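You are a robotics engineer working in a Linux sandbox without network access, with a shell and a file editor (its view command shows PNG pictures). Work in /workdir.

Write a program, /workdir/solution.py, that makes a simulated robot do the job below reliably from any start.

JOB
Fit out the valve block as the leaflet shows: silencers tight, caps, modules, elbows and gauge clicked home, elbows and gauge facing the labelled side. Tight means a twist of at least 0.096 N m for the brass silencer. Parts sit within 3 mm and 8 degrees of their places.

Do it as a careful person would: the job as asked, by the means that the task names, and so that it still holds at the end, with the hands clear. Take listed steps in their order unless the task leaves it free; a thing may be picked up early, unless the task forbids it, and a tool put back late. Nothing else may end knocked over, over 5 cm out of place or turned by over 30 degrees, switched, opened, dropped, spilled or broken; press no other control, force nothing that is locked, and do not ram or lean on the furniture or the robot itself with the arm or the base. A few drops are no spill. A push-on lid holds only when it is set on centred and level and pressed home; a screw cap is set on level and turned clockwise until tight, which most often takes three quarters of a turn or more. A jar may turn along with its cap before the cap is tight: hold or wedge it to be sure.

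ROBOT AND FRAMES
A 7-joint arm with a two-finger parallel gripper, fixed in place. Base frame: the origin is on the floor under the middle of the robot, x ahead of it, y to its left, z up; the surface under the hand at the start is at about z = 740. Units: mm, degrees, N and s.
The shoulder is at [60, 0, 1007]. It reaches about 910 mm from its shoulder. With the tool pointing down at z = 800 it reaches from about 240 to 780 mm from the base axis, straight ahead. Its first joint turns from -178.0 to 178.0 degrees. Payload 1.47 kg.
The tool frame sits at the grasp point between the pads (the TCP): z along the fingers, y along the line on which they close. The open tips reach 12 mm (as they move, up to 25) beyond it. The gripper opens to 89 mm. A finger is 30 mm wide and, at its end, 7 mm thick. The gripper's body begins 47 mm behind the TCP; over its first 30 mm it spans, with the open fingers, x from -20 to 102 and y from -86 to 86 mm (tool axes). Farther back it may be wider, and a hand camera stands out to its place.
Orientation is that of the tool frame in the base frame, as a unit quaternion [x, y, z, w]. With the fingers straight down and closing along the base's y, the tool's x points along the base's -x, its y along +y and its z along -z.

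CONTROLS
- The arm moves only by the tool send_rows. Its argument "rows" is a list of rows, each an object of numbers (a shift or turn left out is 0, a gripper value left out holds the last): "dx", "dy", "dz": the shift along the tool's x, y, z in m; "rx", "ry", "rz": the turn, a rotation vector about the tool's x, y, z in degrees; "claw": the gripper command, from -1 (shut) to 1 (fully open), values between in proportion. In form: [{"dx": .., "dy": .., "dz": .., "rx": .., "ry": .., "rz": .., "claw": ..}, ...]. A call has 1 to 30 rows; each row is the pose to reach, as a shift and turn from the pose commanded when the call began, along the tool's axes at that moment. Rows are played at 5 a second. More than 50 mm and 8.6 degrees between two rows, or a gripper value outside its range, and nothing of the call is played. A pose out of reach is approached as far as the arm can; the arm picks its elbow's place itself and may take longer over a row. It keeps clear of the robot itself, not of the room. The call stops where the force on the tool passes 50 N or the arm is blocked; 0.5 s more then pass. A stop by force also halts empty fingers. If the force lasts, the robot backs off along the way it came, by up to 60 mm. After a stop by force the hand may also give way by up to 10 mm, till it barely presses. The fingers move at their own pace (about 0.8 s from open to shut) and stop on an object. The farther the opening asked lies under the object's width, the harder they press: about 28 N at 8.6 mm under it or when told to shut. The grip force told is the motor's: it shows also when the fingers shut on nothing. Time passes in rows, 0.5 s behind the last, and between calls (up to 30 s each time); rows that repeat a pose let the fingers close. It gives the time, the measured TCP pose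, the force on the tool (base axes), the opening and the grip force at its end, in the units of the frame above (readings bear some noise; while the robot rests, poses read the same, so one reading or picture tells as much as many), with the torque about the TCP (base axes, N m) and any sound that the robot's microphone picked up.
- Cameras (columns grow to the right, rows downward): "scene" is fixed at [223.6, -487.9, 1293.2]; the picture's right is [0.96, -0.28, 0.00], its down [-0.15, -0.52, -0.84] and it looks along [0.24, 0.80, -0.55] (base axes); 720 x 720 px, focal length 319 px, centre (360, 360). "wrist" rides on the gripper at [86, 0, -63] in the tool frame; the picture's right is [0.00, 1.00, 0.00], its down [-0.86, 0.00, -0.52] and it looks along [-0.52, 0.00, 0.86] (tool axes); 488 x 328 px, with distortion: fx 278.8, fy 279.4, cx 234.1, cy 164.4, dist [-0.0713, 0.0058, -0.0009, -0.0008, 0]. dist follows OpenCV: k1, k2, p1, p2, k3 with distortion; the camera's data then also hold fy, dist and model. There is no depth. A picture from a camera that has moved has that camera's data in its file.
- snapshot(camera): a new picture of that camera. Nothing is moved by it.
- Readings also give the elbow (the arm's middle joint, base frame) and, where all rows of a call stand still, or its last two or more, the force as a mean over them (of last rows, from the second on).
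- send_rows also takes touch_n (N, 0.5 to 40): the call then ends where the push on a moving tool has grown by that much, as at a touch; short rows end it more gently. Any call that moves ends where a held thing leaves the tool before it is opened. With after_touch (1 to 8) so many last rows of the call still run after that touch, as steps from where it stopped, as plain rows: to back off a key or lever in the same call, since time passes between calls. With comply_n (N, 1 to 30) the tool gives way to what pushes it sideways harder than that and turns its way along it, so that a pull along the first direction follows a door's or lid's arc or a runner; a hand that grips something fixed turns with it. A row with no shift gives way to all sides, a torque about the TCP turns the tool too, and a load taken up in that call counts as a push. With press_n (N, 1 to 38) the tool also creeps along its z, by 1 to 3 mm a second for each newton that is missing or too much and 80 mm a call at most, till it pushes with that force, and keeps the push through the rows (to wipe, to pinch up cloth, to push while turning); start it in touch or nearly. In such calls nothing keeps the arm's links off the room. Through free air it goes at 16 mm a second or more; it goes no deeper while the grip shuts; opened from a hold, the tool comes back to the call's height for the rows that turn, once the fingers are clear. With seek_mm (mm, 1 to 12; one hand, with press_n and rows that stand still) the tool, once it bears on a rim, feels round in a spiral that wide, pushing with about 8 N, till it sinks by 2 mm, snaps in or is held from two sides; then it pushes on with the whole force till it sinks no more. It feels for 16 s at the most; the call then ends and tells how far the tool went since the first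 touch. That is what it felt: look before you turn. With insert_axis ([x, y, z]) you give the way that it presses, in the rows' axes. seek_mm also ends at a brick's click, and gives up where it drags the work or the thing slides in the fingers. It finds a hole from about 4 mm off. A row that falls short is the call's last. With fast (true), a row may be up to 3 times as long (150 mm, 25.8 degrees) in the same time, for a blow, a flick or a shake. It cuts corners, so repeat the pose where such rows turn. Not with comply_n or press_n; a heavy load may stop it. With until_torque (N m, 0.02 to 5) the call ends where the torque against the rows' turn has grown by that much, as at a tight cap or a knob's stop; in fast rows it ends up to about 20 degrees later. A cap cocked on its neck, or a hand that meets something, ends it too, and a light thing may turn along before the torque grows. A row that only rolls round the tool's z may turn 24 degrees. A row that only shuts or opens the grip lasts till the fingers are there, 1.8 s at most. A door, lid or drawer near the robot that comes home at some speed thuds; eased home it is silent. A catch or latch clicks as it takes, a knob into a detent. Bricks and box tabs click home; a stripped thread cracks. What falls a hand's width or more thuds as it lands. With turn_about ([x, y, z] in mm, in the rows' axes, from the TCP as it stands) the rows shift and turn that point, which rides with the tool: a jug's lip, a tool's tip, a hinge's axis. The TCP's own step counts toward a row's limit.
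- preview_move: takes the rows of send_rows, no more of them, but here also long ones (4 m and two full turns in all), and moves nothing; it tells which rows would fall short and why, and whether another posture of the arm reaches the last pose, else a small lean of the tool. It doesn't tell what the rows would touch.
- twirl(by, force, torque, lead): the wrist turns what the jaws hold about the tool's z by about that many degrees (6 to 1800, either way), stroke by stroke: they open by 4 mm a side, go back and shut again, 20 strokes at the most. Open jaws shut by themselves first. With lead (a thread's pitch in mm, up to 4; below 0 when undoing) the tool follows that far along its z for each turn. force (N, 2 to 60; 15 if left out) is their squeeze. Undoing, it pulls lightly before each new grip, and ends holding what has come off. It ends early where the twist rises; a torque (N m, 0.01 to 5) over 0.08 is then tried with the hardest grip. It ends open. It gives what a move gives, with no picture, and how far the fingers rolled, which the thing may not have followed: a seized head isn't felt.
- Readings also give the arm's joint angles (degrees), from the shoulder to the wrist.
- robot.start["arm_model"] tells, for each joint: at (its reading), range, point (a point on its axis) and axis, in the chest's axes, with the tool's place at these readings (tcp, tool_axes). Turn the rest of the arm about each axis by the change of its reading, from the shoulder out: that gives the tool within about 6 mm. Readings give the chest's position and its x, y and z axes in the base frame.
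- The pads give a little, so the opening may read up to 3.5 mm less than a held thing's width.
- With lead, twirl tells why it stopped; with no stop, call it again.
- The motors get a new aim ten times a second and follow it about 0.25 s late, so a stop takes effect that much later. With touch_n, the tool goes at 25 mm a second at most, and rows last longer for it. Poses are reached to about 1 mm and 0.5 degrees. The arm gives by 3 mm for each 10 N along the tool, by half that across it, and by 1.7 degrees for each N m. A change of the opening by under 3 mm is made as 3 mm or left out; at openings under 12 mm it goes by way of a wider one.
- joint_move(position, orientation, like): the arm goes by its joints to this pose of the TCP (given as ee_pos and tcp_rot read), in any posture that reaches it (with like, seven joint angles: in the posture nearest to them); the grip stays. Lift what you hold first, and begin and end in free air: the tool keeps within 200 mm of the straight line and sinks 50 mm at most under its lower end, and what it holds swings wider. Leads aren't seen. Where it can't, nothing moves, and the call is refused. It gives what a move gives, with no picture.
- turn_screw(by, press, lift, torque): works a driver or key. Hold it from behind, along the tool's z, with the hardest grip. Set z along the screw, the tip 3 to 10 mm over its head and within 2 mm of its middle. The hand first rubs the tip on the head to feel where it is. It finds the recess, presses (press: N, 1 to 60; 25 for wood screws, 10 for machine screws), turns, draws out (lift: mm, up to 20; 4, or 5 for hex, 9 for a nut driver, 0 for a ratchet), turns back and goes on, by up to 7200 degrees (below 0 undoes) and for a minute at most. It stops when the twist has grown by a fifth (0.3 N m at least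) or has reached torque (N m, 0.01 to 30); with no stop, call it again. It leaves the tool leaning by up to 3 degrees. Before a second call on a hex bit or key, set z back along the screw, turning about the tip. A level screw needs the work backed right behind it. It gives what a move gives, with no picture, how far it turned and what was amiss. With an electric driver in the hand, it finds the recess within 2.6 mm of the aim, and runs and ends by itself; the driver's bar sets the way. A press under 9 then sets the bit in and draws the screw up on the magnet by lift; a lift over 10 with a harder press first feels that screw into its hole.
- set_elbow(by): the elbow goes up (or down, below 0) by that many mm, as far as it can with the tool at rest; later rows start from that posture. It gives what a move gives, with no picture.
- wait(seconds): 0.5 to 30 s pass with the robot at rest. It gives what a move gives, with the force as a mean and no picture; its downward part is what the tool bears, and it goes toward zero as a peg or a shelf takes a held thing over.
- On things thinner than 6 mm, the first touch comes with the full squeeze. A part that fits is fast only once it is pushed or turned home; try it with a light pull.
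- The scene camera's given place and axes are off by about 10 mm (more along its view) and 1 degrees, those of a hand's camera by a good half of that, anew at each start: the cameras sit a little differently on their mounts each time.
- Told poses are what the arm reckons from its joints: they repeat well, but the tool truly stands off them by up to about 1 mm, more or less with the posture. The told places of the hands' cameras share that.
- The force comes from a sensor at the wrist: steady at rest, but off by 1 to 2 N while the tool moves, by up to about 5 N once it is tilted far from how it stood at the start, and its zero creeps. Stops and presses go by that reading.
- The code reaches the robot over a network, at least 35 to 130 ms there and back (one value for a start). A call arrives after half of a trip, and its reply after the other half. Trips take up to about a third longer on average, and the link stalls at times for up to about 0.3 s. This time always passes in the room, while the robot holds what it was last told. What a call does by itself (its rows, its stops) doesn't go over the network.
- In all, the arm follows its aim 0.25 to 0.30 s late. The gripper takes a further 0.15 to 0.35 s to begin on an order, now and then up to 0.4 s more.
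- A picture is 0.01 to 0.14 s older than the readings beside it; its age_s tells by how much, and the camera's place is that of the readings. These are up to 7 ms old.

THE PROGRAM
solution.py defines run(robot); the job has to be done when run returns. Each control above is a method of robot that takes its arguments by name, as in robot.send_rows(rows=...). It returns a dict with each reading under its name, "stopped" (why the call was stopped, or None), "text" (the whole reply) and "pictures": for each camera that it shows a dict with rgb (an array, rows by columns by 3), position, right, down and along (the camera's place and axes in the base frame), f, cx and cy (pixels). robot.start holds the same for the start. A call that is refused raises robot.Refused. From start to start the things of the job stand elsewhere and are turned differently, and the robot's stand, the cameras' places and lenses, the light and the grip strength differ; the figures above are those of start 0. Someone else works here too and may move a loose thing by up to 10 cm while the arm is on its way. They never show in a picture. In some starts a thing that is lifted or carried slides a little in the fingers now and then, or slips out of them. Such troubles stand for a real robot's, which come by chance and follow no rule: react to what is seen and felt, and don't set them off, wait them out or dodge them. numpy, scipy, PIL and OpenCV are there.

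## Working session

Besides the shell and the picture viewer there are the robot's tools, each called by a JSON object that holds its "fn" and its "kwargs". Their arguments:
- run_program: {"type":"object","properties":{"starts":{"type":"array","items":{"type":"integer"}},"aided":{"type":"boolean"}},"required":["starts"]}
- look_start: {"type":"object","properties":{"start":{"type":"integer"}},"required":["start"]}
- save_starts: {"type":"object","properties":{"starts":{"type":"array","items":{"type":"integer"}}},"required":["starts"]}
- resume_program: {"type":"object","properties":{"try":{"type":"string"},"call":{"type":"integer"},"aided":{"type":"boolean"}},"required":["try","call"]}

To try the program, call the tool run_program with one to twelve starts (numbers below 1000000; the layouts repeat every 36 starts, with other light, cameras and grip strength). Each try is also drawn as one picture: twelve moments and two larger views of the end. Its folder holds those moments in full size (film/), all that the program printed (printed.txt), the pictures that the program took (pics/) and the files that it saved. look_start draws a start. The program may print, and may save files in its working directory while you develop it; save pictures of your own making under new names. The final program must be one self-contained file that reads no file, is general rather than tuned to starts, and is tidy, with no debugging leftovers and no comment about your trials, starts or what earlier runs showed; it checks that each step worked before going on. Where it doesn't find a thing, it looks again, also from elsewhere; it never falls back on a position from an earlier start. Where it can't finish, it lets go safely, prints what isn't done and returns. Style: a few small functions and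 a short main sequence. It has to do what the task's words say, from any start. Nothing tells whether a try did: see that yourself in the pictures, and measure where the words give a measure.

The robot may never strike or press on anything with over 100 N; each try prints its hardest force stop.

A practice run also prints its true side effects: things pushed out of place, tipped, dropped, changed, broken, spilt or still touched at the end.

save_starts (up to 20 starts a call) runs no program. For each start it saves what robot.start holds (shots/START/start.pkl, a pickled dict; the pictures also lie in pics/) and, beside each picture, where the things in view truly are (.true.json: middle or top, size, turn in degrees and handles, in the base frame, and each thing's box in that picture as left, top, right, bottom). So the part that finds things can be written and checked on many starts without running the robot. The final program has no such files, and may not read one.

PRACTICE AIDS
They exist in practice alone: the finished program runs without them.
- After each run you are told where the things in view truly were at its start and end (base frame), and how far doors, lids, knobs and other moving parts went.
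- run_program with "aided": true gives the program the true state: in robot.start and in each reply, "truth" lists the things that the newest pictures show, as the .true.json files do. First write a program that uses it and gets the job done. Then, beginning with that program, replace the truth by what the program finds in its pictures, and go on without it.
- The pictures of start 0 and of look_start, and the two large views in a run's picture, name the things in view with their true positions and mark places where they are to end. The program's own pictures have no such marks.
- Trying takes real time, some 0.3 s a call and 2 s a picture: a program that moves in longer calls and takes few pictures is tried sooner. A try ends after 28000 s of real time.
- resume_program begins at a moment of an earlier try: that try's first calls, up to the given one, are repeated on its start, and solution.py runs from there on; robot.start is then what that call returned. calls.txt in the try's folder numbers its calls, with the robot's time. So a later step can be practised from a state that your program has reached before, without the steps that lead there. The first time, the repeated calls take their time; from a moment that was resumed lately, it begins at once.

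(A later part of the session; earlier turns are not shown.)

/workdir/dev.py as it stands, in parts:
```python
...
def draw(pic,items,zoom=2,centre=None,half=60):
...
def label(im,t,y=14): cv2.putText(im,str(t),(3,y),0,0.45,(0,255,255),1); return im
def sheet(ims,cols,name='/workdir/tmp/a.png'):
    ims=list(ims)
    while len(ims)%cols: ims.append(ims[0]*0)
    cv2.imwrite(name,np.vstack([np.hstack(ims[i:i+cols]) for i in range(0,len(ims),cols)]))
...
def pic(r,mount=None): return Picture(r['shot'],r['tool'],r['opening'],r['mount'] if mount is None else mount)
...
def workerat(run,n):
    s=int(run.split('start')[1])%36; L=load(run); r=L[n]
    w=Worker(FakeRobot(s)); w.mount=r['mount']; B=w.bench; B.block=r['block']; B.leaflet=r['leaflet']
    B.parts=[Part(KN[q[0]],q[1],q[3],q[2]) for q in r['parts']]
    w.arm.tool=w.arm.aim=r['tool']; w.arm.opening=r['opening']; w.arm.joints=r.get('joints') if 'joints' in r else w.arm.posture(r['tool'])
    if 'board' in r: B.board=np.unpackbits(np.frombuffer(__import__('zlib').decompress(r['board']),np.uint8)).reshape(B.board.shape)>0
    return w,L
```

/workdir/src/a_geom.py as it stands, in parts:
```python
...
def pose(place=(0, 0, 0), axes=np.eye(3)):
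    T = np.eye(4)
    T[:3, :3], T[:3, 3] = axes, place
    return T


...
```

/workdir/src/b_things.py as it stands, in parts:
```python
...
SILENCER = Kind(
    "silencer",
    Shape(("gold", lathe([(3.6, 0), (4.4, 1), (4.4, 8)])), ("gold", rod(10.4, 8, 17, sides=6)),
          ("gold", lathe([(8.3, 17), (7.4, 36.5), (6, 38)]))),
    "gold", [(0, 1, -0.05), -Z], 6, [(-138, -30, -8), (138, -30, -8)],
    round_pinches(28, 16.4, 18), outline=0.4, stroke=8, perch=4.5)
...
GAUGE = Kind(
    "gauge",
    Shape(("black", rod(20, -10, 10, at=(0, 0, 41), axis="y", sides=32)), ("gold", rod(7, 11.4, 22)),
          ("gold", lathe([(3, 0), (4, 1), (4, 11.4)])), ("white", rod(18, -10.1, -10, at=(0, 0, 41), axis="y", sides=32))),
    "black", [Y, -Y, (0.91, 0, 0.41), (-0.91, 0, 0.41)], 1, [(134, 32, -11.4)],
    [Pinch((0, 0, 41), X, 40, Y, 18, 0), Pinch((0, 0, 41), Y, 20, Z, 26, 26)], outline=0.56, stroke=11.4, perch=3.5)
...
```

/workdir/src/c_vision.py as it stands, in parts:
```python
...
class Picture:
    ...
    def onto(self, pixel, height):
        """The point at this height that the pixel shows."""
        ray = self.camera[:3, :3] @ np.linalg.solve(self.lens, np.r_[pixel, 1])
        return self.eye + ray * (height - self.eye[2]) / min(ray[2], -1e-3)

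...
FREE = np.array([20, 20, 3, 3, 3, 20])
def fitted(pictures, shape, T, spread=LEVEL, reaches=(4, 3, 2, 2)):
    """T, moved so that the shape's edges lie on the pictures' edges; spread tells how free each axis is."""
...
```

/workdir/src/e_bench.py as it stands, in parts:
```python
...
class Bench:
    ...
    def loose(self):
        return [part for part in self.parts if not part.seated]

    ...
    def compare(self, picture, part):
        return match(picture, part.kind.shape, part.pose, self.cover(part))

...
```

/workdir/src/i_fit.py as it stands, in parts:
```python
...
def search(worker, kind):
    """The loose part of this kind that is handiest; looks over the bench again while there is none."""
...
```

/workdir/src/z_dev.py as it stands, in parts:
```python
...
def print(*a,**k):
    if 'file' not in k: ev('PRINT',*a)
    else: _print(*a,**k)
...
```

View /workdir/runs/015_start1/film.png

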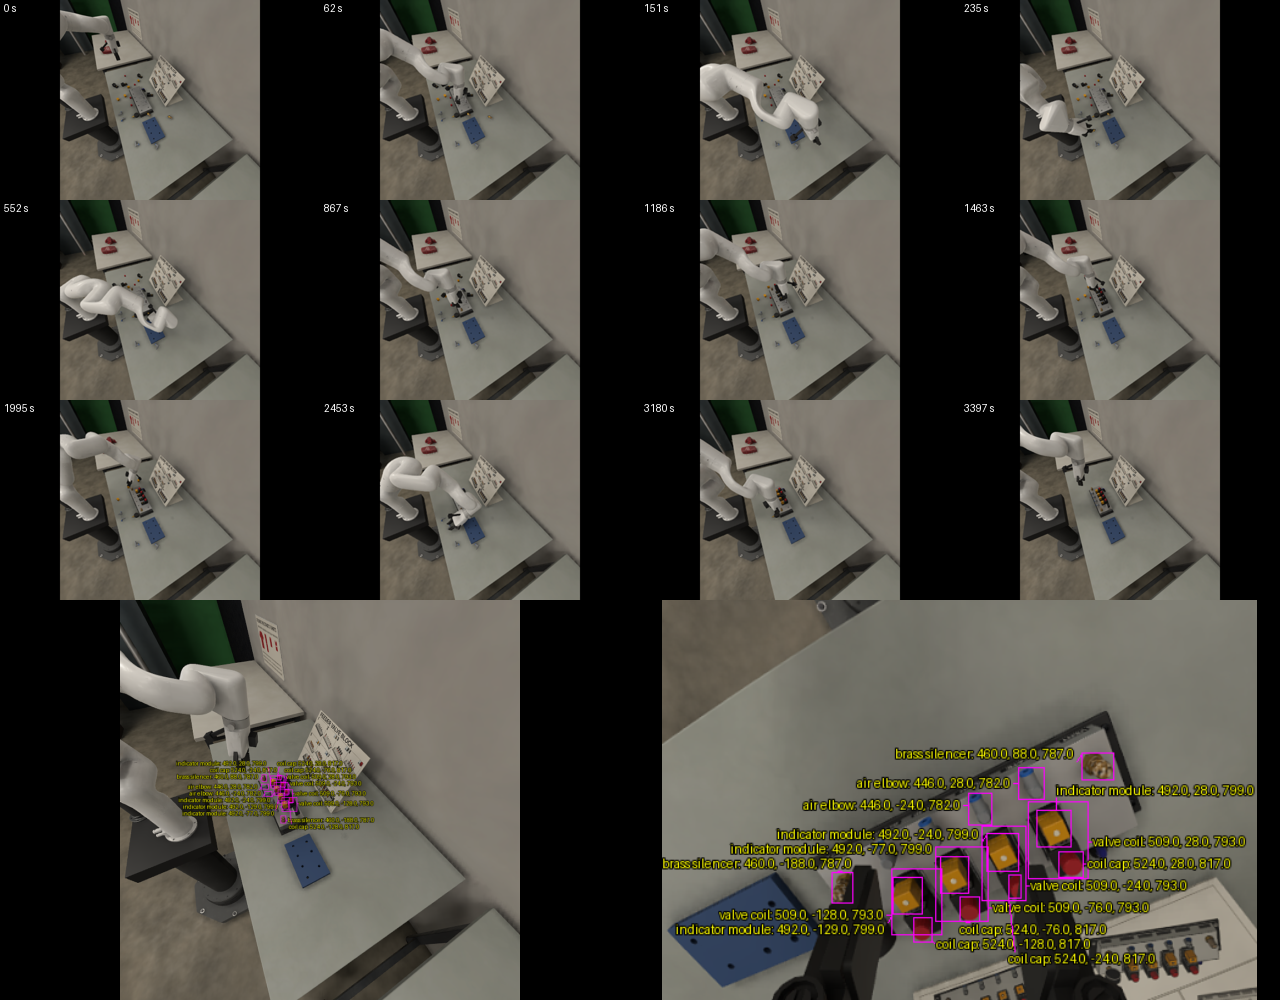

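```bash
cd /workdir && grep -n -A400 "coil True" runs/015_start8/events.txt | grep -v -E "best|check_grip" | tail -62 | cut -c1-150
```

```text
191-1709 p97 lower True [-77.6  33.7  38.5] [ 0.1 -0.   0.3] w18.1
192-1712 p97 confined False
193-1716 p97 lower True [-77.3  33.8  39.2] [ 0.5 -0.1  0.2] w18.1
194-1719 p97 confined False
195-1726 p97 push [2 9] False [-77.6  34.8  39.9] [ 0.1 -0.   0.3] w18.1
196-1727 p97 lower True [-77.6  34.7  39.1] [ 0.1 -0.   0.3] w18.1
197-1730 p97 confined False
198-1734 p97 lower True [-76.9  34.3  37.7] [ 0.1 -0.   0.3] w18.1
199-1737 p97 confined False
200-1746 p97 push [2 9] False [-77.6  34.4  39.5] [ 0.1 -0.1  0.3] w18.1
201-1746 p97 lower True [-78.   34.5  40.2] [ 0.1 -0.   0.2] w18.1
202-1750 p97 confined False
203-1760 p97 push [2 9] False [-77.2  33.7  39.2] [-0.1  0.1  0.2] w18.1
204-1761 p97 lower True [-77.3  33.8  37.9] [-0.1  0.1  0.2] w18.1
205-1764 p97 confined False
206-1773 p97 ['heard: snap']
207-1774 p97 push [2 9] True [-77.1  34.3  35.3] [ 0.  -0.   0.1] w18.1
208-1775 p97 lower True [-77.   34.3  35.3] [ 0.  -0.   0.1] w18.1
209-1778 p97 confined True
210-1798 p97 push [ 4.3 36. ] False [-77.4  34.5  33.3] [0.2 0.1 0.1] w18.1
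211-1815 p99 occupant [-0.17  0.01 -1.8 ] [0.8 0.2 3.7]
213-1826 p99 grasp [-77.1  34.4  35.2] [ 0.  -0.2  3.6] w17.8
214-1846 p99 push [ 4.2 36. ] False [-77.3  34.5  33.9] [ 0.3 -0.1  3.8] w17.8
215-1863 p101 occupant [ 0.05 -0.1  -1.6 ] [ 1.3 -0.2  0.3]
217-1874 p101 grasp [-77.3  34.1  35.2] [-0.  -0.   0.3] w17.8
218-1893 p101 push [ 4.2 36. ] False [-77.3  34.1  34. ] [ 0.2 -0.   0.4] w17.0
219-1911 p103 occupant [ 0.05 -0.01 -2.12] [ 0.8 -0.1 -3. ]
221-1922 p103 grasp [-77.5  34.   35.1] [ 0.1  0.1 -3.1] w17.8
222-1941 p103 push [ 4.1 36. ] False [-77.3  34.3  33.7] [ 0.6 -0.  -2.9] w17.0
223-1958 p105 occupant [-0.05 -0.05 -1.73] [ 1.2  0.  -2.6]
225-1969 p105 grasp [-77.2  33.6  35. ] [-0.  -0.4 -2.8] w17.0
226-1989 p105 push [ 4. 36.] False [-77.2  33.4  34.1] [ 0.5 -0.1 -2.7] w17.0
227-2006 p107 occupant [ 0.05 -0.06 -1.47] [ 1.2 -0.1  3.7]
229-2017 p107 grasp [-77.2  34.3  35.2] [ 0.  -0.1  3.6] w17.8
230-2036 p107 push [ 4.2 36. ] False [-77.3  33.8  33.6] [ 0.3 -0.1  3.6] w17.8
231-2054 p109 occupant [-0.    0.13 -1.74] [1.1 0.1 3.2]
233-2064 p109 grasp [-77.2  33.8  35.1] [-0.   0.1  3.2] w17.8
234-2084 p109 push [ 4.1 36. ] False [-77.2  33.8  33.8] [0.3 0.1 3.2] w17.0
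235-2101 p111 occupant [-0.06  0.09 -1.51] [1.2 0.4 2.8]
237-2111 p111 grasp [-77.4  34.3  35.1] [ 0.  -0.3  2.6] w17.0
238-2131 p111 push [ 4.1 36. ] False [-77.3  34.5  33.8] [ 0.5 -0.1  2.7] w17.8
239-2148 p113 occupant [-0.03  0.02 -1.52] [ 1.   0.2 11.7]
241-2159 p113 grasp [-77.2  34.1  35.3] [-0.1 -0.  11.9] w18.1
242-2179 p113 push [ 4.3 36. ] False [-77.1  34.1  34.1] [ 0.3 -0.1 11.9] w17.8
243-2196 p115 occupant [ 0.18  0.13 -1.81] [ 1.2 -0.   3.5]
245-2206 p115 grasp [-77.2  34.   34.8] [-0.  -0.   3.4] w17.8
246-2226 p115 push [ 3.8 36. ] False [-77.2  33.9  34.1] [ 0.3 -0.   3.4] w17.0
247-2244 p117 occupant [ 0.02 -0.02 -1.45] [1.1 0.3 3.4]
249-2255 p117 grasp [-77.1  34.   35.4] [ 0.  -0.2  3.3] w17.0
250-2274 p117 push [ 4.4 36. ] False [-77.3  34.1  34.1] [0.  0.1 3.4] w17.0
251-2292 p119 occupant [-0.02 -0.42 -1.14] [1.  0.4 2. ]
253-2303 p119 grasp [-77.2  34.   35.2] [ 0.  -0.   1.9] w17.8
254-2322 p119 push [ 4.2 36. ] False [-77.4  34.2  33.8] [ 0.2 -0.   2. ] w17.0
255-2339 p121 occupant [-0.03  0.15 -1.93] [ 1.1 -0.3  3.3]
257-2350 p121 grasp [-77.2  34.   36.2] [-0.   0.1  3.4] w17.0
258-2370 p121 push [ 5.2 36. ] False [-77.   34.1  34.4] [0.3 0.1 3.4] w17.0
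259-2387 p123 occupant [-0.1   0.27 -1.76] [1.  0.3 3.7]
261-2397 p123 grasp [-77.3  34.2  35. ] [-0.  -0.   3.9] w17.8
262-2417 p123 push [ 4. 36.] False [-77.1  33.6  33.6] [ 0.3 -0.   3.9] w17.0
263-2419 p123 fit ======== cap False
264-2419 p123 PRINT Stopping: the cap could not be fitted.
265-2425 p124 PRINT Not fitted: cap, cap, cap, cap, module, module, module, module, elbow, elbow, elbow, elbow, gauge
```

```bash
cd /workdir && cat > tmp/g1.py <<'EOF'
import re,sys,glob
for f in sorted(glob.glob('runs/%s*/events.txt'%sys.argv[1])):
    L=open(f).read().split('\n'); kind=None; seq=[]; print(f)
    for l in L:
        w=l.split()
        if len(w)<3: continue
        if w[2]=='inspect': kind=w[3]
        if w[2]=='grasp': seq=[]; t0=w[0]+' '+w[1]
        if w[2]=='check_grip': seq.append('cg%.1f'%float(re.findall(r'-?\d+\.?\d*',l.split('check_grip')[1])[2]))
        if w[2]=='lower':
            v=re.findall(r'-?\d+\.\d*',l); seq.append('%s%s'%(w[3][0],v[2]))
        if w[2]=='confined': seq.append('c'+w[3][0]); 
        if 'snap' in l: seq.append('SNAP')
        if (w[2]=='confined' and w[3]=='True' and sum(s[0] in 'TF' for s in seq)>1) or 'does not go in' in l: print('  ',t0,kind,' '.join(seq))
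EOF
python3 tmp/g1.py 015
```

```text
runs/015_start0/events.txt
   755 p50 coil cg0.0 T1. cF T0.9 cT
   1160 p83 coil cg0.0 F1.3 cF T1.1 cT
   1396 p100 cap cg0.0 T38.9 cF F44.9 T38. cT
   1488 p106 cap cg0.0 T38.7 cF T38.2 cT
   1760 p126 module cg0.0 F19.8 F18. cF F18.2 cF F21.7 F18.2 cF F21.8 F21.5
   2058 p142 module cg0.0 F15.7 cF F15.6 cF F19. cF F19.1 cF F15.7 cT
   2306 p157 module cg-0.2 F15.9 cF F19.3 cF F15.9 cF F19.4 cF F15.8 cF F19.2 cF F19.1 cF
   2647 p175 module cg0.0 F17.8 cF F17.9 cF F21.2 F18.1 cT
   3392 p226 elbow cg0.0 F3.1 F3.5 F-7.2 cT
   3945 p276 elbow cg0.0 F2.5 F3.2 F3.2 F3.1 F-7.7 cT
runs/015_start1/events.txt
   552 p47 silencer cg0.0 F3.7 F3.6 F4. F3.8 F3.7 F3.4 F3.8
   698 p55 silencer cg0.0 F2.5 F-1.7 cT
   997 p69 coil cg0.0 T0.8 cF T0.8 cT
   1259 p87 cap cg0.0 T38.6 cF T38.8 cF T38.6 cF T39.4 cF T38.8 cT
   1534 p109 cap cg0.0 T39.5 cF T38.3 cF T38.1 cT
   1764 p130 cap cg0.0 T38. cF T39.2 cF T38.7 cT
runs/015_start2/events.txt
   968 p75 cap cg0.0 T39.4 cF T37.5 cT
   1110 p87 cap cg0.0 T38.6 cF T38.9 cF T38.6 cT
   1527 p121 module cg0.0 F15.3 cF F15.5 cT
   1758 p137 elbow cg0.0 F0.7 F0.3 T-9.2 cT
runs/015_start3/events.txt
   606 p45 coil cg1.8 F4.3 cF F47.3 F7.9 F4.3 cF F47.3 F47.2 F45.7
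   802 p53 coil cg0.0 T1.3 cF T1.5 cF F1.3 cF T1.3 cF F1.6 cF F45.5 F45.6
   1003 p61 coil cg0.0 T1.3 cF F1.1 cF T1. cF F1.2 cF T1.1 cF F45.2 F45.2
   1274 p75 coil cg0.0 T1.1 cF T1.4 cF T1.3 cF F1.4 cT
   1408 p81 coil cg0.0 F4.5 cF F4.4 cF F4.2 cF F4.3 cF F4.5 cF F47.8 F3.9 cF
   1750 p95 coil cg0.0 T1.3 cF T1.4 cF T1. cF T1.4 cT
   1886 p101 cap cg0.0 T38.8 cF F45.1 T38.3 cF T38.4 cT
   1999 p107 cap cg0.0 T38.8 cF T37.9 cF T38.1 cF T39.7 cF T39.9 cF F45.1 T38.6 cF
   2156 p115 cap cg0.0 T39.3 cF T38. cF T38.7 cT
   2241 p121 cap cg0.0 T38.7 cF T39.5 cF T38.9 cT
   2457 p137 module cg0.0 T15.7 cF T15.4 cF F16.6 cF F15.5 cF F19.2 cF F19. cF F19. cF
   2739 p153 module cg0.0 F15.3 cF F19.1 cF F17. cF F16.5 cF F19.1 cF F19.1 cF F19.1 cF
   2963 p165 module cg0.0 T15.8 cF T15.3 cF T15.5 cF T15.4 cF F19.1 cF F18.8 cF F18.7 cF
   3241 p182 module cg0.0 F17.5 cF F15.7 cF F16.8 cF F17.8 cT
   3362 p188 module cg0.0 F15.5 cF F15.6 cF T15.6 cF F15.5 cF F19.2 cF F19.1 cF F19.2 cF
   3557 p196 module cg0.0 F17.2 cF F17.3 cF F19.1 cF F17.3 cF F19.3 cF F19.3 cF F19.4 cF
   3722 p204 module cg0.0 F15.6 cF F15.6 cF T15.7 cF F19. cF F19.2 cF F19.1 cF F19.1 cF
   3924 p212 module cg0.0 F15.8 cF F15.4 cF T15.8 cF T15.5 cF F19. cF F20.5 F20.2
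   4120 p220 module cg0.0 T15.9 cF T15.5 cF T15.7 cF F15.7 cF F19.3 cF F19.2 cF F19.3 cF
   4301 p228 module cg0.0 T15.9 cF F17.3 cF T15.9 cF T16. cF F19.3 cF F19.1 cF F19.3 cF
   4476 p236 module cg0.0 F17.3 cF F16.8 cF F19.1 cF F15.2 cF F19.3 cF F19.2 cF F19.1 cF
   4671 p244 module cg0.0 F17. cF F15.1 cF F19.1 cF F18.9 cF F18.9 cF F19. cF F18.9 cF
   4845 p252 module cg0.0 F17.2 cF F17.4 cF T15.7 cF F19.1 cF F19. cF F19.2 cF F19.1 cF
   5014 p260 module cg0.8 F17.1 cF F19. cF F20.9 F17.3 cF F21. F20.9 F20.6
   5184 p268 module cg0.0 F15.5 cF F16.9 cF F19. cF F16.9 cF F18.9 cF F18.7 cF F18.8 cF
   5365 p276 module cg0.0 F18.7 cF F16.7 cF F20.3 F18.5 cF F20.4 F20.3 F20.1
   5520 p284 module cg0.0 F15.7 cF F15.5 cF F17.4 cF F19.1 cF F19.1 cF F19.2 cF F18.8 cF
   5703 p292 module cg0.0 F15.2 cF F18.9 cF T15.6 cF F15.2 cF F18.9 cF F18.8 cF F19.1 cF
runs/015_start4/events.txt
   676 p46 coil cg0.0 T1.3 cF T1.2 cF T1.2 cF F45.4 F1.1 cT
   1080 p72 cap cg0.0 T38. cF T38.5 cF T38.6 cT
   1318 p90 cap cg0.0 T38.3 cF T38.9 cF T39.1 cF T38.6 cF T39.5 cF F44.9 T38.1 cF
   1494 p98 cap cg0.0 T39.2 cF T38.4 cT
   1629 p108 module cg0.0 F15.6 cF F15.5 cF F19. cF F18.9 cF F19.1 cF F19. cF F19. cF
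   1895 p120 module cg0.0 F16.4 cF F20.2 F17. cF F20.3 F16.7 cT
   2268 p141 module cg0.0 F15.7 cF T15.4 cF F17.1 cF F19.1 cF F15.5 cF F19. cF F19. cF
   2471 p149 module cg0.0 F18.1 cF F16.3 cF F16.7 cF F16.9 cF F16.4 cT
   2762 p162 module cg0.0 F15.8 cF F15.9 cF F19. cF F15.7 cF F15.8 cF F19. cF F21.7
   2993 p170 module cg0.0 F15.7 cF F19.2 cF T15.6 cF F19.1 cF F15.7 cT
runs/015_start5/events.txt
   805 p60 coil cg0.0 T1.6 cF F1.5 cT
   945 p70 coil cg0.0 T0.9 cF F7. F44.1 T0.9 cT
   1146 p83 cap cg0.0 T38.6 cF T38.8 cT
   1352 p101 cap cg0.0 T38.5 cF T38.7 cT
   1613 p121 module cg0.0 F15.4 cF F15.4 cF F18.7 cF F16.9 cF F18.9 cT
   2952 p242 elbow cg0.0 F-7.8 cF F2.7 F-7.9 cF F2.6 F2.6 F2.9 F1.4
   3301 p266 elbow cg0.0 T-8. cF F1.1 T-8.1 cF T-8.3 cT
runs/015_start8/events.txt
   648 p46 coil cg0.0 T1.1 cF F45.2 T1.2 cF T1.4 cF F45.1 F45.1 F45.2
   816 p54 coil cg0.0 T0.9 cF T0.9 cF F44.9 T1. cF T1. cF F44.8 F44.8
   1071 p68 coil cg0.0 F1.3 cF F45.2 T1.1 cF T1.1 cF F45.5 F45. T1.1 cT
   1235 p74 coil cg0.0 F42.1 T0.8 cF F44.9 T0.9 cF T0.9 cF T1. cF F45.
   1424 p82 coil cg0.0 T1.5 cF T1.3 cF T1.4 cF F1.5 cF T1.5 cF F45.4 F45.3
   1701 p96 cap cg0.0 T38.5 cF T39.2 cF T39.1 cF T37.7 cF T40.2 cF T37.9 cF SNAP T35.3 cT
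runs/015_start9/events.txt
   603 p40 coil cg0.0 T0.9 cF F44.9 T0.9 cT
   714 p46 coil cg0.0 T1. cF T1. cF F1.1 cF T1.1 cF F45.1 F45.1 F45.1
   1082 p66 coil cg0.0 T0.8 cF T0.8 cF T0.8 cF T0.8 cF F44.8 F44.8 F44.8
   1511 p92 cap cg0.0 F44.2 cF F44.2 cF T38.1 cT
```

```bash
cd /workdir && grep -n " confined " runs/015_start3/trace.txt | sed -n '1,9p;130,142p' | cut -c1-210; cat > tmp/g2.py <<'EOF'
import re,sys,glob,numpy as np
from collections import defaultdict
R=defaultdict(list)
for d in sorted(glob.glob('runs/%s*'%sys.argv[1])):
    T=[l for l in open(d+'/trace.txt')]; E=[l.split() for l in open(d+'/events.txt')]
    rows=[]
    for i,l in enumerate(T):
        if ' confined ' in l and ' confined ' not in T[i-1] :
            g=lambda l:np.array(eval(re.search(r'\} (\[.*?\]) F (\[.*?\])',l).expand(r'[\1,\2]')),float)
            p=[g(T[i+k]) for k in (-1,0,1,2)]
            a=p[1][0]-p[2][0]; a[2]=0; n=np.linalg.norm(a); a/=n
            rows.append((float(T[i+2].split()[0]),n,(p[2][1]-p[1][1])@a))
    kind=None;k=0
    for w in E:
        if len(w)<3: continue
        if w[2]=='inspect': kind=w[3]
        if w[2]=='lower': z=float(re.findall(r'-?\d+\.\d*',' '.join(w))[2])
        if w[2]=='confined':
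            R[kind].append((z,)+rows[k][1:]); k+=1
for k,v in R.items():
    v=sorted(v); v=v[::max(1,len(v)//45)]
    print(k,' '.join('%.1f:%.1f'%(a,c) for a,b,c in v), 'travel %.1f'%np.median([b for a,b,c in v]))
EOF
python3 tmp/g2.py 015
```

```text
109:222.2 p30 confined send_rows {'n': 2, 'last': [0.0, 2.2, 0.0, 0.0, 0.0, 0.0]} [349.5, 498.9, 813.3] F [-2.5, -4.2, 3.2] T [0.08, 0.05, -0.08] w 16.4 28.1  
110:223.3 p30 confined send_rows {'n': 3, 'last': [-0.0, -4.4, -0.0, 0.0, 0.0, 0.0]} [349.4, 498.6, 813.3] F [2.4, 4.5, -0.7] T [0.03, 0.09, 0.1] w 16.4 27.7  
111:224.3 p30 confined send_rows {'n': 2, 'last': [0.0, 2.2, 0.0, 0.0, 0.0, 0.0]} [349.5, 498.7, 813.3] F [0.5, 0.2, 0.8] T [0.05, 0.09, 0.03] w 16.4 27.9  
172:423.2 p38 confined send_rows {'n': 2, 'last': [0.0, 2.2, 0.0, 0.0, 0.0, 0.0]} [541.8, 304.5, 805.0] F [0.1, -4.0, 2.7] T [0.09, 0.01, -0.09] w 16.4 27.5  
173:424.4 p38 confined send_rows {'n': 3, 'last': [-0.0, -4.4, -0.0, 0.0, 0.0, 0.0]} [541.7, 304.2, 805.1] F [5.8, 1.9, -0.5] T [0.07, 0.05, 0.07] w 16.4 27.7  
174:425.4 p38 confined send_rows {'n': 2, 'last': [0.0, 2.2, 0.0, 0.0, 0.0, 0.0]} [541.7, 304.3, 805.1] F [4.0, -1.1, 0.7] T [0.09, 0.06, 0.06] w 16.4 27.8  
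258:641.4 p46 confined send_rows {'n': 2, 'last': [0.0, 2.2, -0.0, 0.0, 0.0, 0.0]} [455.5, 495.6, 811.9] F [1.4, 2.7, 0.0] T [-0.11, 0.11, -0.02] w 28.0 27.7  
259:642.5 p46 confined send_rows {'n': 3, 'last': [-0.0, -4.4, 0.0, 0.0, 0.0, 0.0]} [455.5, 495.6, 811.8] F [2.1, -2.8, 1.0] T [-0.12, 0.1, 0.0] w 28.0 28.3  
260:643.5 p46 confined send_rows {'n': 2, 'last': [0.0, 2.2, -0.0, 0.0, 0.0, 0.0]} [455.5, 495.6, 811.8] F [1.9, -1.4, 0.6] T [-0.1, 0.1, -0.01] w 28.0 27.4  
1336:2260.8 p122 confined send_rows {'n': 2, 'last': [0.0, 2.2, 0.0, 0.0, 0.0, 0.0]} [530.7, 422.6, 840.8] F [-0.1, 3.0, -0.5] T [0.01, 0.15, -0.03] w 17.6 28.5  
1337:2262.0 p122 confined send_rows {'n': 3, 'last': [-0.0, -4.4, -0.0, 0.0, 0.0, 0.0]} [530.0, 422.7, 840.4] F [4.8, 4.3, -1.0] T [0.02, 0.03, -0.03] w 17.6 28.3  
1338:2263.0 p122 confined send_rows {'n': 2, 'last': [0.0, 2.2, 0.0, 0.0, 0.0, 0.0]} [530.3, 422.7, 840.5] F [2.2, 3.4, -0.5] T [0.01, 0.09, -0.03] w 17.6 28.1  
1347:2272.1 p122 confined send_rows {'n': 2, 'last': [0.0, 2.2, 0.0, 0.0, 0.0, 0.0]} [531.4, 423.4, 841.0] F [-3.0, -1.2, 0.5] T [-0.1, 0.22, -0.03] w 17.6 28.0  
1348:2273.2 p122 confined send_rows {'n': 3, 'last': [-0.0, -4.4, -0.0, 0.0, 0.0, 0.0]} [529.9, 423.5, 841.0] F [2.8, -0.1, -0.7] T [-0.08, 0.1, -0.03] w 17.6 27.7  
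1349:2274.2 p122 confined send_rows {'n': 2, 'last': [0.0, 2.2, 0.0, 0.0, 0.0, 0.0]} [530.6, 423.6, 841.0] F [0.5, 0.0, -0.6] T [-0.07, 0.14, -0.03] w 17.6 28.0  
1395:2343.1 p128 confined send_rows {'n': 2, 'last': [-0.0, 2.2, -0.0, 0.0, 0.0, 0.0]} [566.4, 386.0, 841.2] F [3.9, -0.7, -0.9] T [-0.08, 0.02, -0.04] w 17.2 27.8  
1396:2344.2 p128 confined send_rows {'n': 3, 'last': [0.0, -4.4, 0.0, 0.0, 0.0, 0.0]} [567.7, 385.9, 841.1] F [-1.8, -1.1, -0.9] T [-0.09, 0.17, -0.04] w 17.2 28.0  
1397:2345.2 p128 confined send_rows {'n': 2, 'last': [-0.0, 2.2, -0.0, 0.0, 0.0, 0.0]} [567.5, 385.9, 841.2] F [-0.4, -0.5, -0.6] T [-0.09, 0.14, -0.03] w 17.2 28.2  
1477:2473.9 p138 confined send_rows {'n': 2, 'last': [-0.0, 2.2, -0.0, 0.0, 0.0, 0.0]} [432.9, 472.0, 818.8] F [-0.8, 0.4, 3.1] T [-0.01, 0.19, -0.04] w 20.0 27.5  
1478:2475.1 p138 confined send_rows {'n': 3, 'last': [0.0, -4.4, 0.0, 0.0, 0.0, 0.0]} [432.5, 472.7, 819.0] F [1.4, -1.6, 3.3] T [-0.09, 0.13, -0.07] w 20.0 28.3  
1479:2476.0 p138 confined send_rows {'n': 2, 'last': [-0.0, 2.2, -0.0, 0.0, 0.0, 0.0]} [432.5, 472.6, 819.0] F [1.0, 0.8, 2.4] T [-0.02, 0.16, -0.05] w 20.0 27.9  
1500:2494.6 p138 confined send_rows {'n': 2, 'last': [-0.0, 2.2, -0.0, 0.0, 0.0, 0.0]} [433.0, 471.7, 818.6] F [-0.9, 0.6, 3.4] T [-0.05, 0.18, -0.03] w 20.0 28.0  
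silencer -3.4:8.6 -3.3:8.6 -3.0:5.8 -3.0:9.1 -2.9:9.8 -2.8:5.1 -2.8:8.7 -2.7:6.2 -2.7:4.9 -2.5:7.2 -2.5:7.4 -2.3:5.2 -2.2:9.9 -1.8:8.3 -1.7:8.8 -0.2:6.0 travel 0.3
coil 0.5:6.0 0.7:5.3 0.8:6.7 0.8:3.8 0.8:3.5 0.8:3.2 0.9:1.1 0.9:5.3 0.9:5.2 0.9:4.7 0.9:2.8 1.0:4.5 1.0:4.8 1.0:3.7 1.0:3.5 1.1:5.2 1.1:4.6 1.1:5.0 1.1:4.2 1.1:5.4 1.1:3.7 1.1:5.6 1.1:4.8 1.2:4.7 1.2:5.8 1.2:9.1 1.3:3.4 1.3:4.5 1.3:5.2 1.3:3.5 1.3:4.0 1.3:4.3 1.4:4.2 1.4:3.4 1.4:4.5 1.4:5.2 1.5:5.2 1.5:6.0 1.5:3.6 1.6:5.0 1.7:5.7 3.1:7.0 4.2:3.6 4.3:3.1 4.4:3.0 4.5:3.3 travel 0.9
cap 35.3:5.0 37.5:5.8 37.7:3.9 37.9:3.8 37.9:4.5 38.0:4.2 38.0:4.8 38.0:4.3 38.0:5.4 38.1:4.8 38.1:5.1 38.1:4.9 38.1:5.8 38.2:5.2 38.3:4.5 38.3:4.7 38.3:4.1 38.3:6.2 38.4:5.9 38.4:6.6 38.4:6.1 38.5:4.0 38.5:4.7 38.5:4.7 38.6:4.7 38.6:3.9 38.6:4.3 38.6:5.0 38.6:5.1 38.6:4.9 38.6:4.6 38.6:5.2 38.6:5.8 38.6:5.9 38.7:5.4 38.7:6.1 38.7:5.3 38.7:5.5 38.7:4.5 38.7:5.5 38.7:5.0 38.8:5.5 38.8:4.8 38.8:4.8 38.8:5.6 38.8:5.1 38.8:5.3 38.8:4.7 38.9:4.9 38.9:4.7 38.9:5.8 38.9:5.7 38.9:6.0 38.9:5.0 39.1:5.5 39.1:4.8 39.1:5.7 39.1:3.9 39.2:3.0 39.2:4.6 39.2:4.2 39.3:3.3 39.4:4.6 39.4:4.6 39.5:4.7 39.5:4.5 39.5:4.9 39.6:4.9 39.7:4.6 39.9:4.8 40.2:4.5 44.2:3.1 44.2:0.9 travel 1.3
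module 15.1:3.4 15.3:3.4 15.3:4.7 15.4:5.6 15.4:4.6 15.5:4.0 15.5:4.3 15.5:5.9 15.6:4.5 15.6:5.0 15.6:4.3 15.7:4.4 15.7:4.6 15.7:6.4 15.7:4.4 15.8:3.7 15.8:5.3 15.9:3.3 15.9:4.7 16.4:5.0 16.7:4.4 16.9:4.2 17.0:3.1 17.1:4.3 17.3:3.0 17.3:3.6 17.8:4.4 18.1:3.5 18.5:3.1 18.7:0.1 18.8:0.2 18.9:6.7 18.9:0.4 19.0:4.2 19.0:0.2 19.0:0.1 19.0:0.1 19.1:3.4 19.1:0.3 19.1:0.2 19.1:0.1 19.1:0.3 19.2:3.6 19.2:0.1 19.2:-0.6 19.3:0.3 19.3:-0.6 travel 1.4
elbow -9.4:7.2 -9.4:6.7 -9.2:5.6 -9.1:6.9 -9.1:7.0 -8.9:5.6 -8.8:6.9 -8.7:6.4 -8.6:6.6 -8.6:6.9 -8.4:6.6 -8.4:6.0 -8.4:6.4 -8.3:5.5 -8.3:6.6 -8.2:7.7 -8.1:4.8 -8.0:7.4 -8.0:5.8 -8.0:4.2 -7.9:4.4 -7.8:4.6 -7.7:6.5 -7.2:6.6 travel 1.2
gauge -9.6:6.9 -9.2:5.1 -9.1:7.1 -9.0:6.1 travel 1.6/workdir/tmp/g2.py:11: RuntimeWarning: invalid value encountered in divide
  a=p[1][0]-p[2][0]; a[2]=0; n=np.linalg.norm(a); a/=n
```

```bash
cd /workdir && grep -A60 "elbow True" runs/015_start2/events.txt | grep -v -E "push|lower|check_grip" | head -40| cut -c1-150; echo; grep -B32 -m1 "no elbow" runs/015_start9/events.txt | grep -v -E "push|lower|check_grip" | cut -c1-150; grep "calibrate" runs/015_start[259]/events.txt | cut -c1-150
```

```text
1848 p142 fit ======== elbow True
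1871 p144 inspect elbow [ 641.4 -386.5  746.9] up [ 1.  0. -0.] yaw -24
1871 p144 best None (0s)
1871 p144 best cost 32 w36.2 open 50 sure 0 lean 0 0 goal [126.9 112.  -28. ] [-69.3 -69.3 -69.3] (10s)
1892 p145 grasp [228.2 183.8 -27.7] [-102.   -40.8 -101.4] w36.0
1921 p147 inspect elbow [ 570.3 -270.2  746.9] up [ 1.  0. -0.] yaw 11
1921 p147 best None (0s)
1921 p147 best cost 2 w27.7 open 42 sure 1 lean 0 0 goal [126.9 112.  -28. ] [-69.3 -69.3 -69.3] (1s)
1931 p148 grasp [127.2 112.  -27.8] [-69.  -69.5 -69.2] w27.7
1960 p151 inspect elbow [ 570.7 -270.6  746.9] up [ 1.  0. -0.] yaw 17
1960 p151 best None (0s)
1960 p151 best cost 2 w27.7 open 42 sure 1 lean 0 0 goal [126.9 112.  -28. ] [-69.3 -69.3 -69.3] (1s)
1970 p152 grasp [127.  112.2 -28. ] [-69.8 -68.9 -69.7] w27.4
1998 p155 inspect elbow [ 570.4 -270.2  746.9] up [1. 0. 0.] yaw 135
1998 p155 best None (0s)
1998 p155 best cost 2 w27.7 open 42 sure 1 lean 0 0 goal [126.9 112.  -28. ] [-69.3 -69.3 -69.3] (1s)
2008 p156 grasp [126.4 112.1 -27.9] [-70.1 -68.7 -69.8] w27.7
2037 p159 inspect elbow [ 570.4 -270.1  746.9] up [ 1.  0. -0.] yaw 12
2037 p159 best None (0s)
2037 p159 best cost 2 w27.7 open 42 sure 1 lean 0 0 goal [126.9 112.  -28. ] [-69.3 -69.3 -69.3] (1s)
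2046 p160 grasp [126.3 111.8 -27.9] [-70.1 -68.7 -70.1] w27.7
2075 p163 inspect elbow [ 571.3 -270.8  746.9] up [ 1. -0. -0.] yaw -2
2075 p163 best None (0s)
2075 p163 best cost 2 w27.7 open 42 sure 1 lean 0 0 goal [126.9 112.  -28. ] [-69.3 -69.3 -69.3] (1s)
2085 p164 grasp [127.8 113.1 -27.9] [-69.5 -69.2 -69.6] w27.7
2096 p165 PRINT Trying again: no elbow can be brought to its seat.
2117 p167 look_around [0, 0, 0, 0, 3, 1]
2136 p169 inspect elbow [ 570.8 -270.6  746.9] up [ 1. -0. -0.] yaw -2
2136 p169 best None (0s)
2136 p169 best cost 5 w27.7 open 42 sure 1 lean 0 0 goal [126.9 112.  -28. ] [-69.3 -69.3 -69.3] (2s)
2146 p170 grasp [126.9 112.4 -28.2] [-69.6 -68.9 -69.7] w27.7
2175 p173 inspect elbow [ 570.6 -270.9  746.9] up [ 1.  0. -0.] yaw 8
2175 p173 best None (0s)
2175 p173 best cost 4 w27.7 open 42 sure 1 lean 0 0 goal [126.9 112.  -28. ] [-69.3 -69.3 -69.3] (1s)
2185 p174 grasp [127.5 112.1 -28. ] [-69.2 -69.4 -69.4] w27.7
2213 p177 inspect elbow [ 570.9 -270.2  746.9] up [ 1.  0. -0.] yaw 7
2213 p177 best None (0s)
2213 p177 best cost 5 w27.7 open 42 sure 1 lean 0 0 goal [126.9 112.  -28. ] [-69.3 -69.3 -69.3] (1s)

2569 p168 grasp [  -7.8 -188.4  -27.9] [-100.6  -41.7 -100.8] w27.2
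2596 p171 inspect elbow [366.5 156.8 746.8] up [ 1.  0. -0.] yaw 75
2596 p171 best None (0s)
2596 p171 best cost 0 w27.7 open 42 sure 1 lean 0 0 goal [  -7.9 -187.6  -28. ] [-100.9  -41.7 -100.9] (1s)
2609 p172 grasp [  -8.3 -187.6  -28. ] [-101.   -41.6 -101. ] w27.6
2637 p175 inspect elbow [366.3 156.3 746.8] up [1. 0. 0.] yaw 97
2637 p175 best None (0s)
2637 p175 best cost 0 w27.7 open 42 sure 1 lean 0 0 goal [  -7.9 -187.6  -28. ] [-100.9  -41.7 -100.9] (1s)
2649 p176 grasp [  -8.3 -187.6  -28. ] [-101.   -41.7 -101.1] w27.6
2677 p179 inspect elbow [367.1 156.7 746.8] up [ 1.  0. -0.] yaw 69
2677 p179 best None (0s)
2677 p179 best cost 0 w27.7 open 42 sure 1 lean 0 0 goal [  -7.9 -187.6  -28. ] [-100.9  -41.7 -100.9] (1s)
2690 p180 grasp [  -7.9 -186.8  -28.1] [-101.2  -41.4 -101.2] w27.6
2718 p183 inspect elbow [366.5 156.3 746.8] up [1. 0. 0.] yaw 109
2718 p183 best None (0s)
2718 p183 best cost 0 w27.7 open 42 sure 1 lean 0 0 goal [  -7.9 -187.6  -28. ] [-100.9  -41.7 -100.9] (1s)
2732 p184 grasp [  -7.9 -187.7  -28. ] [-100.8  -41.7 -100.6] w27.6
2742 p185 PRINT Trying again: no elbow can be brought to its seat.
runs/015_start2/events.txt:51 p9 calibrate (array([ 439.9 , -150.27,  774.94]), np.float64(-90.02), array([ 1.06, -2.11,  3.29]))
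runs/015_start5/events.txt:62 p9 calibrate (array([489.67, 250.71, 773.69]), np.float64(-89.91), array([-2.08, -1.43,  1.35]))
runs/015_start9/events.txt:62 p9 calibrate (array([487.16, 275.97, 774.83]), np.float64(-44.92), array([  0.12,  -5.36, -15.82]))
```

```bash
cd /workdir && tail -42 runs/015_start0/events.txt | cut -c1-130 | head -24; grep -h -B2 "has moved" runs/015_start[0-9]/events.txt | grep -E "PRINT" | wc -l; grep -E "has moved|not where" runs/015_start*/events.txt | grep -v "start0.*gauge is" | sed 's/runs.015_//; s/events.txt//; s/PRINT Trying again//' | awk '{printf "%s%s %s %s | ", $1,$2,$5,$6}'
```

```text
4246 p295 occupant [-1.24  2.95  0.04] [  1.4   3.5 -73.8]
4246 p295 best cost 0 w40.0 open 54 sure 1 lean 0 0 goal [134.   32.  -11.4] [ 0. -0. -0.] (0s)
4256 p295 grasp [133.9  31.9 -11.3] [ -0.2  -0.2 -73.7] w40.0
4271 p295 ['heard: snap']
4272 p295 push [ 4. 36.] True [133.7  32.4 -12.5] [ 0.3 -0.4 -0.1] w40.0
4290 p297 occupant None
4326 p303 survey [0, 0, 0, 0, 0, 1]
4348 p305 PRINT Trying again: the gauge is not where it was seen.
4372 p307 look_around [0, 0, 0, 0, 0, 0]
4447 p318 survey [0, 0, 0, 0, 0, 1]
4470 p320 PRINT Trying again: the gauge is not where it was seen.
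4494 p322 look_around [0, 0, 0, 0, 0, 0]
4568 p333 survey [0, 0, 0, 0, 0, 1]
4588 p335 PRINT Trying again: the gauge is not where it was seen.
4614 p337 look_around [0, 0, 0, 0, 0, 0]
4687 p348 survey [0, 0, 0, 0, 0, 1]
4708 p350 PRINT Trying again: the gauge is not where it was seen.
4733 p352 look_around [0, 0, 0, 0, 0, 0]
4806 p363 survey [0, 0, 0, 0, 0, 1]
4826 p365 PRINT Trying again: the gauge is not where it was seen.
4851 p367 look_around [0, 0, 0, 0, 0, 0]
4922 p378 survey [0, 0, 0, 0, 0, 1]
4943 p380 PRINT Trying again: the gauge is not where it was seen.
4968 p382 look_around [0, 0, 0, 0, 0, 0]
21
start0/:843p56 coil has | start0/:979p67 coil has | start0/:1104p78 coil has | start0/:1345p95 cap has | start0/:2259p152 module has | start0/:2786p181 module has | start0/:4101p284 gauge has | start1/:450p37 silencer has | start1/:501p42 silencer has | start1/:1366p93 cap has | start1/:1487p104 cap has | start1/:1621p115 cap has | start1/:1666p120 cap has | start1/:1710p125 cap has | start1/:3012p222 gauge has | start1/:3049p225 gauge is | start1/:3093p230 gauge has | start1/:3128p233 gauge is | start1/:3172p238 gauge has | start1/:3205p241 gauge is | start2/:352p32 silencer has | start3/:150p24 silencer has | start3/:3153p173 module has | start4/:892p57 coil is | start5/:434p37 silencer is | start5/:2901p237 elbow has | start9/:4434p337 gauge is | start9/:4463p340 gauge is | 
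```

```bash
cd /workdir && cat > tmp/c10.py <<'EOF'
exec(open('/workdir/dev.py').read())
ims=[]
cases=[(0,56),(0,67),(0,78),(0,95),(0,152),(0,181),(0,284),(1,37),(1,42),(1,93),(1,104),(1,115),(1,120),(1,125),(1,222),(1,230),(1,238),(2,32),(3,24),(3,173),(5,237)]
for s,n in cases:
    w,L=workerat(f'015_start{s}',n-1); r=L[n-1]; p=pic(r)
    part=min(w.bench.loose(),key=lambda q:np.linalg.norm(q.centre-r['tool'][:3,3]+30*Z))
    old=part.pose; c=part.centre; part.pose=fitted([p],part.kind.shape,old); m=w.bench.compare(p,part)
    print(s,n,part.kind.name,'col %.2f out %.2f vis %.2f'%(m.colour,m.outline,m.visible),'moved %.1f'%np.linalg.norm(part.centre-c))
    ims.append(label(draw(p,[(part.kind.shape,old)],1.2,c,75),f'{s} {n}'))
sheet(ims,7)
EOF
python3 tmp/c10.py
```

```text
0 56 coil col 0.53 out 0.75 vis 1.00 moved 0.5
0 67 coil col 0.53 out 0.75 vis 1.00 moved 0.5
0 78 coil col 0.53 out 0.75 vis 1.00 moved 0.5
0 95 cap col 0.49 out 0.67 vis 1.00 moved 0.4
0 152 module col 0.52 out 0.57 vis 1.00 moved 0.6
0 181 module col 0.52 out 0.55 vis 1.00 moved 0.4
0 284 gauge col 0.93 out 0.55 vis 1.00 moved 0.6
1 37 silencer col 0.79 out 0.37 vis 1.00 moved 1.7
1 42 silencer col 0.73 out 0.34 vis 0.99 moved 0.3
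1 93 cap col 0.56 out 0.76 vis 0.33 moved 1.7
1 104 cap col 0.27 out 0.66 vis 0.32 moved 1.5
1 115 cap col 0.29 out 0.74 vis 0.30 moved 2.0
1 120 cap col 0.32 out 0.71 vis 0.28 moved 2.0
1 125 cap col 0.15 out 0.71 vis 0.36 moved 1.8
1 222 gauge col 0.99 out 0.56 vis 1.00 moved 0.1
1 230 gauge col 0.99 out 0.55 vis 1.00 moved 0.3
1 238 gauge col 0.99 out 0.55 vis 1.00 moved 0.2
2 32 silencer col 0.00 out 0.08 vis 1.00 moved 1.0
3 24 silencer col 0.00 out 0.07 vis 1.00 moved 0.0
3 173 module col 0.59 out 0.63 vis 1.00 moved 0.7
5 237 elbow col 0.29 out 0.38 vis 1.00 moved 0.8
```

View /workdir/tmp/a.png

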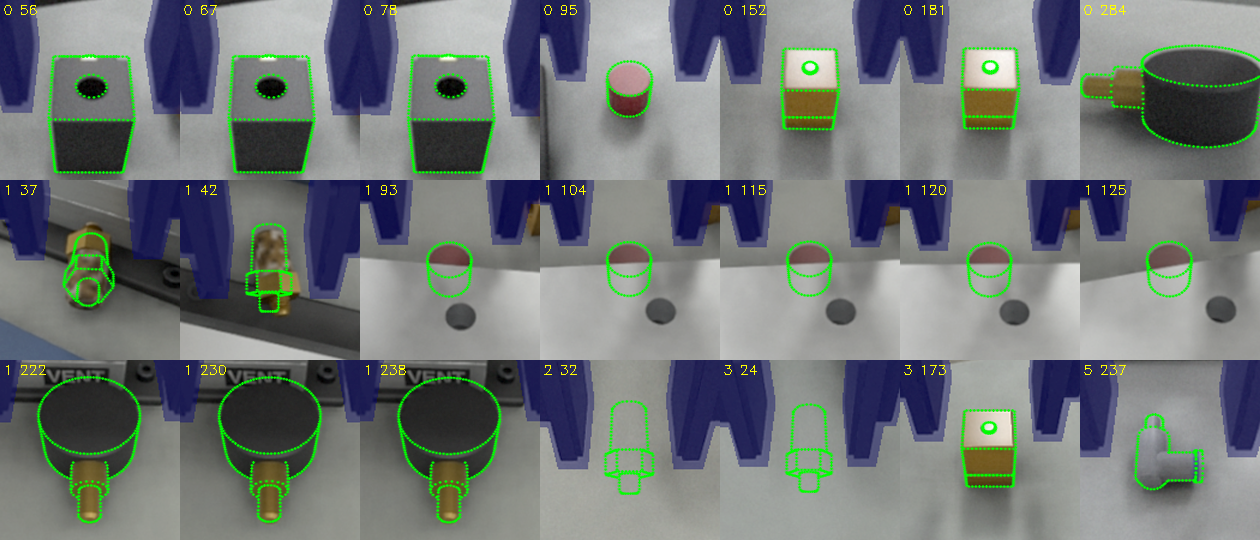

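```bash
cd /workdir && sed -n '/p2[6-9] \|p3[0-9] \|p4[0-9] \|p5[0-5] /p' runs/015_start1/events.txt | grep -E "inspect|PRINT|grasp|best" | cut -c1-130 | tail -22; cat > tmp/c11.py <<'EOF'
exec(open('/workdir/dev.py').read())
ims=[]
for s,n,k in [(0,294,GAUGE),(0,295,GAUGE),(0,296,GAUGE),(0,297,GAUGE),(0,304,GAUGE),(1,225,GAUGE),(9,337,GAUGE),(9,340,GAUGE),(1,35,SILENCER),(1,36,SILENCER),(1,40,SILENCER),(1,41,SILENCER)]:
    w,L=workerat(f'015_start{s}',n-1); r=L[n-1]; p=pic(r)
    c=p.onto(p.lens[:2,2],760)
    if k is SILENCER: w,_=workerat(f'015_start{s}',36 if n<38 else 41)
    part=min([q for q in w.bench.parts if q.kind is k],key=lambda q:np.linalg.norm(q.centre-c))
    if n in (296,297): part.pose=w.bench.block@pose(GAUGE.seats[0]); part.pose=fitted([p],k.shape,part.pose,FREE)
    m=w.bench.compare(p,part)
    print(s,n,part.kind.name,'col %.2f out %.2f vis %.2f'%(m.colour,m.outline,m.visible))
    ims.append(label(draw(p,[(part.kind.shape,part.pose)],1.75,part.centre,90) if k is GAUGE else draw(p,[(part.kind.shape,part.pose)],3.15,part.centre,50),f'{s} {n}'))
sheet(ims,4)
EOF
python3 tmp/c11.py
```

```text
223 p28 inspect silencer [ 341.5 -311.1  748.4] up [-0.    1.   -0.05] yaw -90
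223 p28 best cost 32 w16.4 open 30 sure 1 lean 33 60 goal [-138.   -30.    -3.5] [ 0. -0. 60.] (0s)
241 p29 grasp [ 260.8 -129.5  -24.9] [92.9 -0.8 -0.6] w16.4
279 p32 best cost 6 w16.4 open 30 sure 1 lean 0 0 goal [-138.  -30.   -8.] [ 0.  -0.  28.6] (0s)
290 p32 grasp [-138.3  -30.1   -3.9] [ 0.1 -0.1 28.5] w16.8
437 p36 inspect silencer [ 501.6 -236.6  748.4] up [ 0.    1.   -0.05] yaw -152
437 p36 best None (0s)
437 p36 best cost 36 w21.1 open 35 sure 0 lean 10 10 goal [ 240.  -151.   -25.2] [92.9 -0.1 -0.1] (7s)
450 p37 PRINT Trying again: the silencer has moved.
490 p41 inspect silencer [ 504.4 -238.2  748.5] up [-0.01  0.99 -0.16] yaw 14
490 p41 best cost 42 w16.4 open 30 sure 1 lean 44 55 goal [138.  -30.   -3.5] [ -0.   0. 120.] (0s)
501 p42 PRINT Trying again: the silencer has moved.
535 p46 inspect silencer [ 504.1 -237.3  748.3] up [-0.04  0.97 -0.22] yaw 16
535 p46 best cost 55 w16.4 open 30 sure 1 lean 53 50 goal [138.  -30.   -3.5] [0. 0. 0.] (0s)
552 p47 grasp [168.5   8.1 -21.6] [66.2 93.1 71.8] w16.4
612 p48 PRINT Trying again: the silencer does not go in.
682 p54 inspect silencer [ 504.7 -235.8  751.5] up [-0.08  0.94 -0.32] yaw 18
682 p54 best cost 46 w16.4 open 30 sure 1 lean 49 60 goal [138.  -30.   -3.5] [   0.    0. -120.] (0s)
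698 p55 grasp [168.8   7.4 -17.1] [ 65.9 100.3  67.7] w16.1
0 294 gauge col 0.51 out 0.24 vis 0.97
0 295 gauge col 0.64 out 0.22 vis 0.97
0 296 gauge col 0.60 out 0.75 vis 0.94
0 297 gauge col 0.59 out 0.82 vis 0.94
0 304 gauge col 0.64 out 0.23 vis 0.93
1 225 gauge col 0.97 out 0.54 vis 1.00
9 337 gauge col 0.30 out 0.08 vis 1.00
9 340 gauge col 0.12 out 0.06 vis 1.00
1 35 silencer col 0.81 out 0.35 vis 0.83
1 36 silencer col 0.80 out 0.38 vis 0.98
1 40 silencer col 0.73 out 0.41 vis 0.86
1 41 silencer col 0.87 out 0.50 vis 0.99
```

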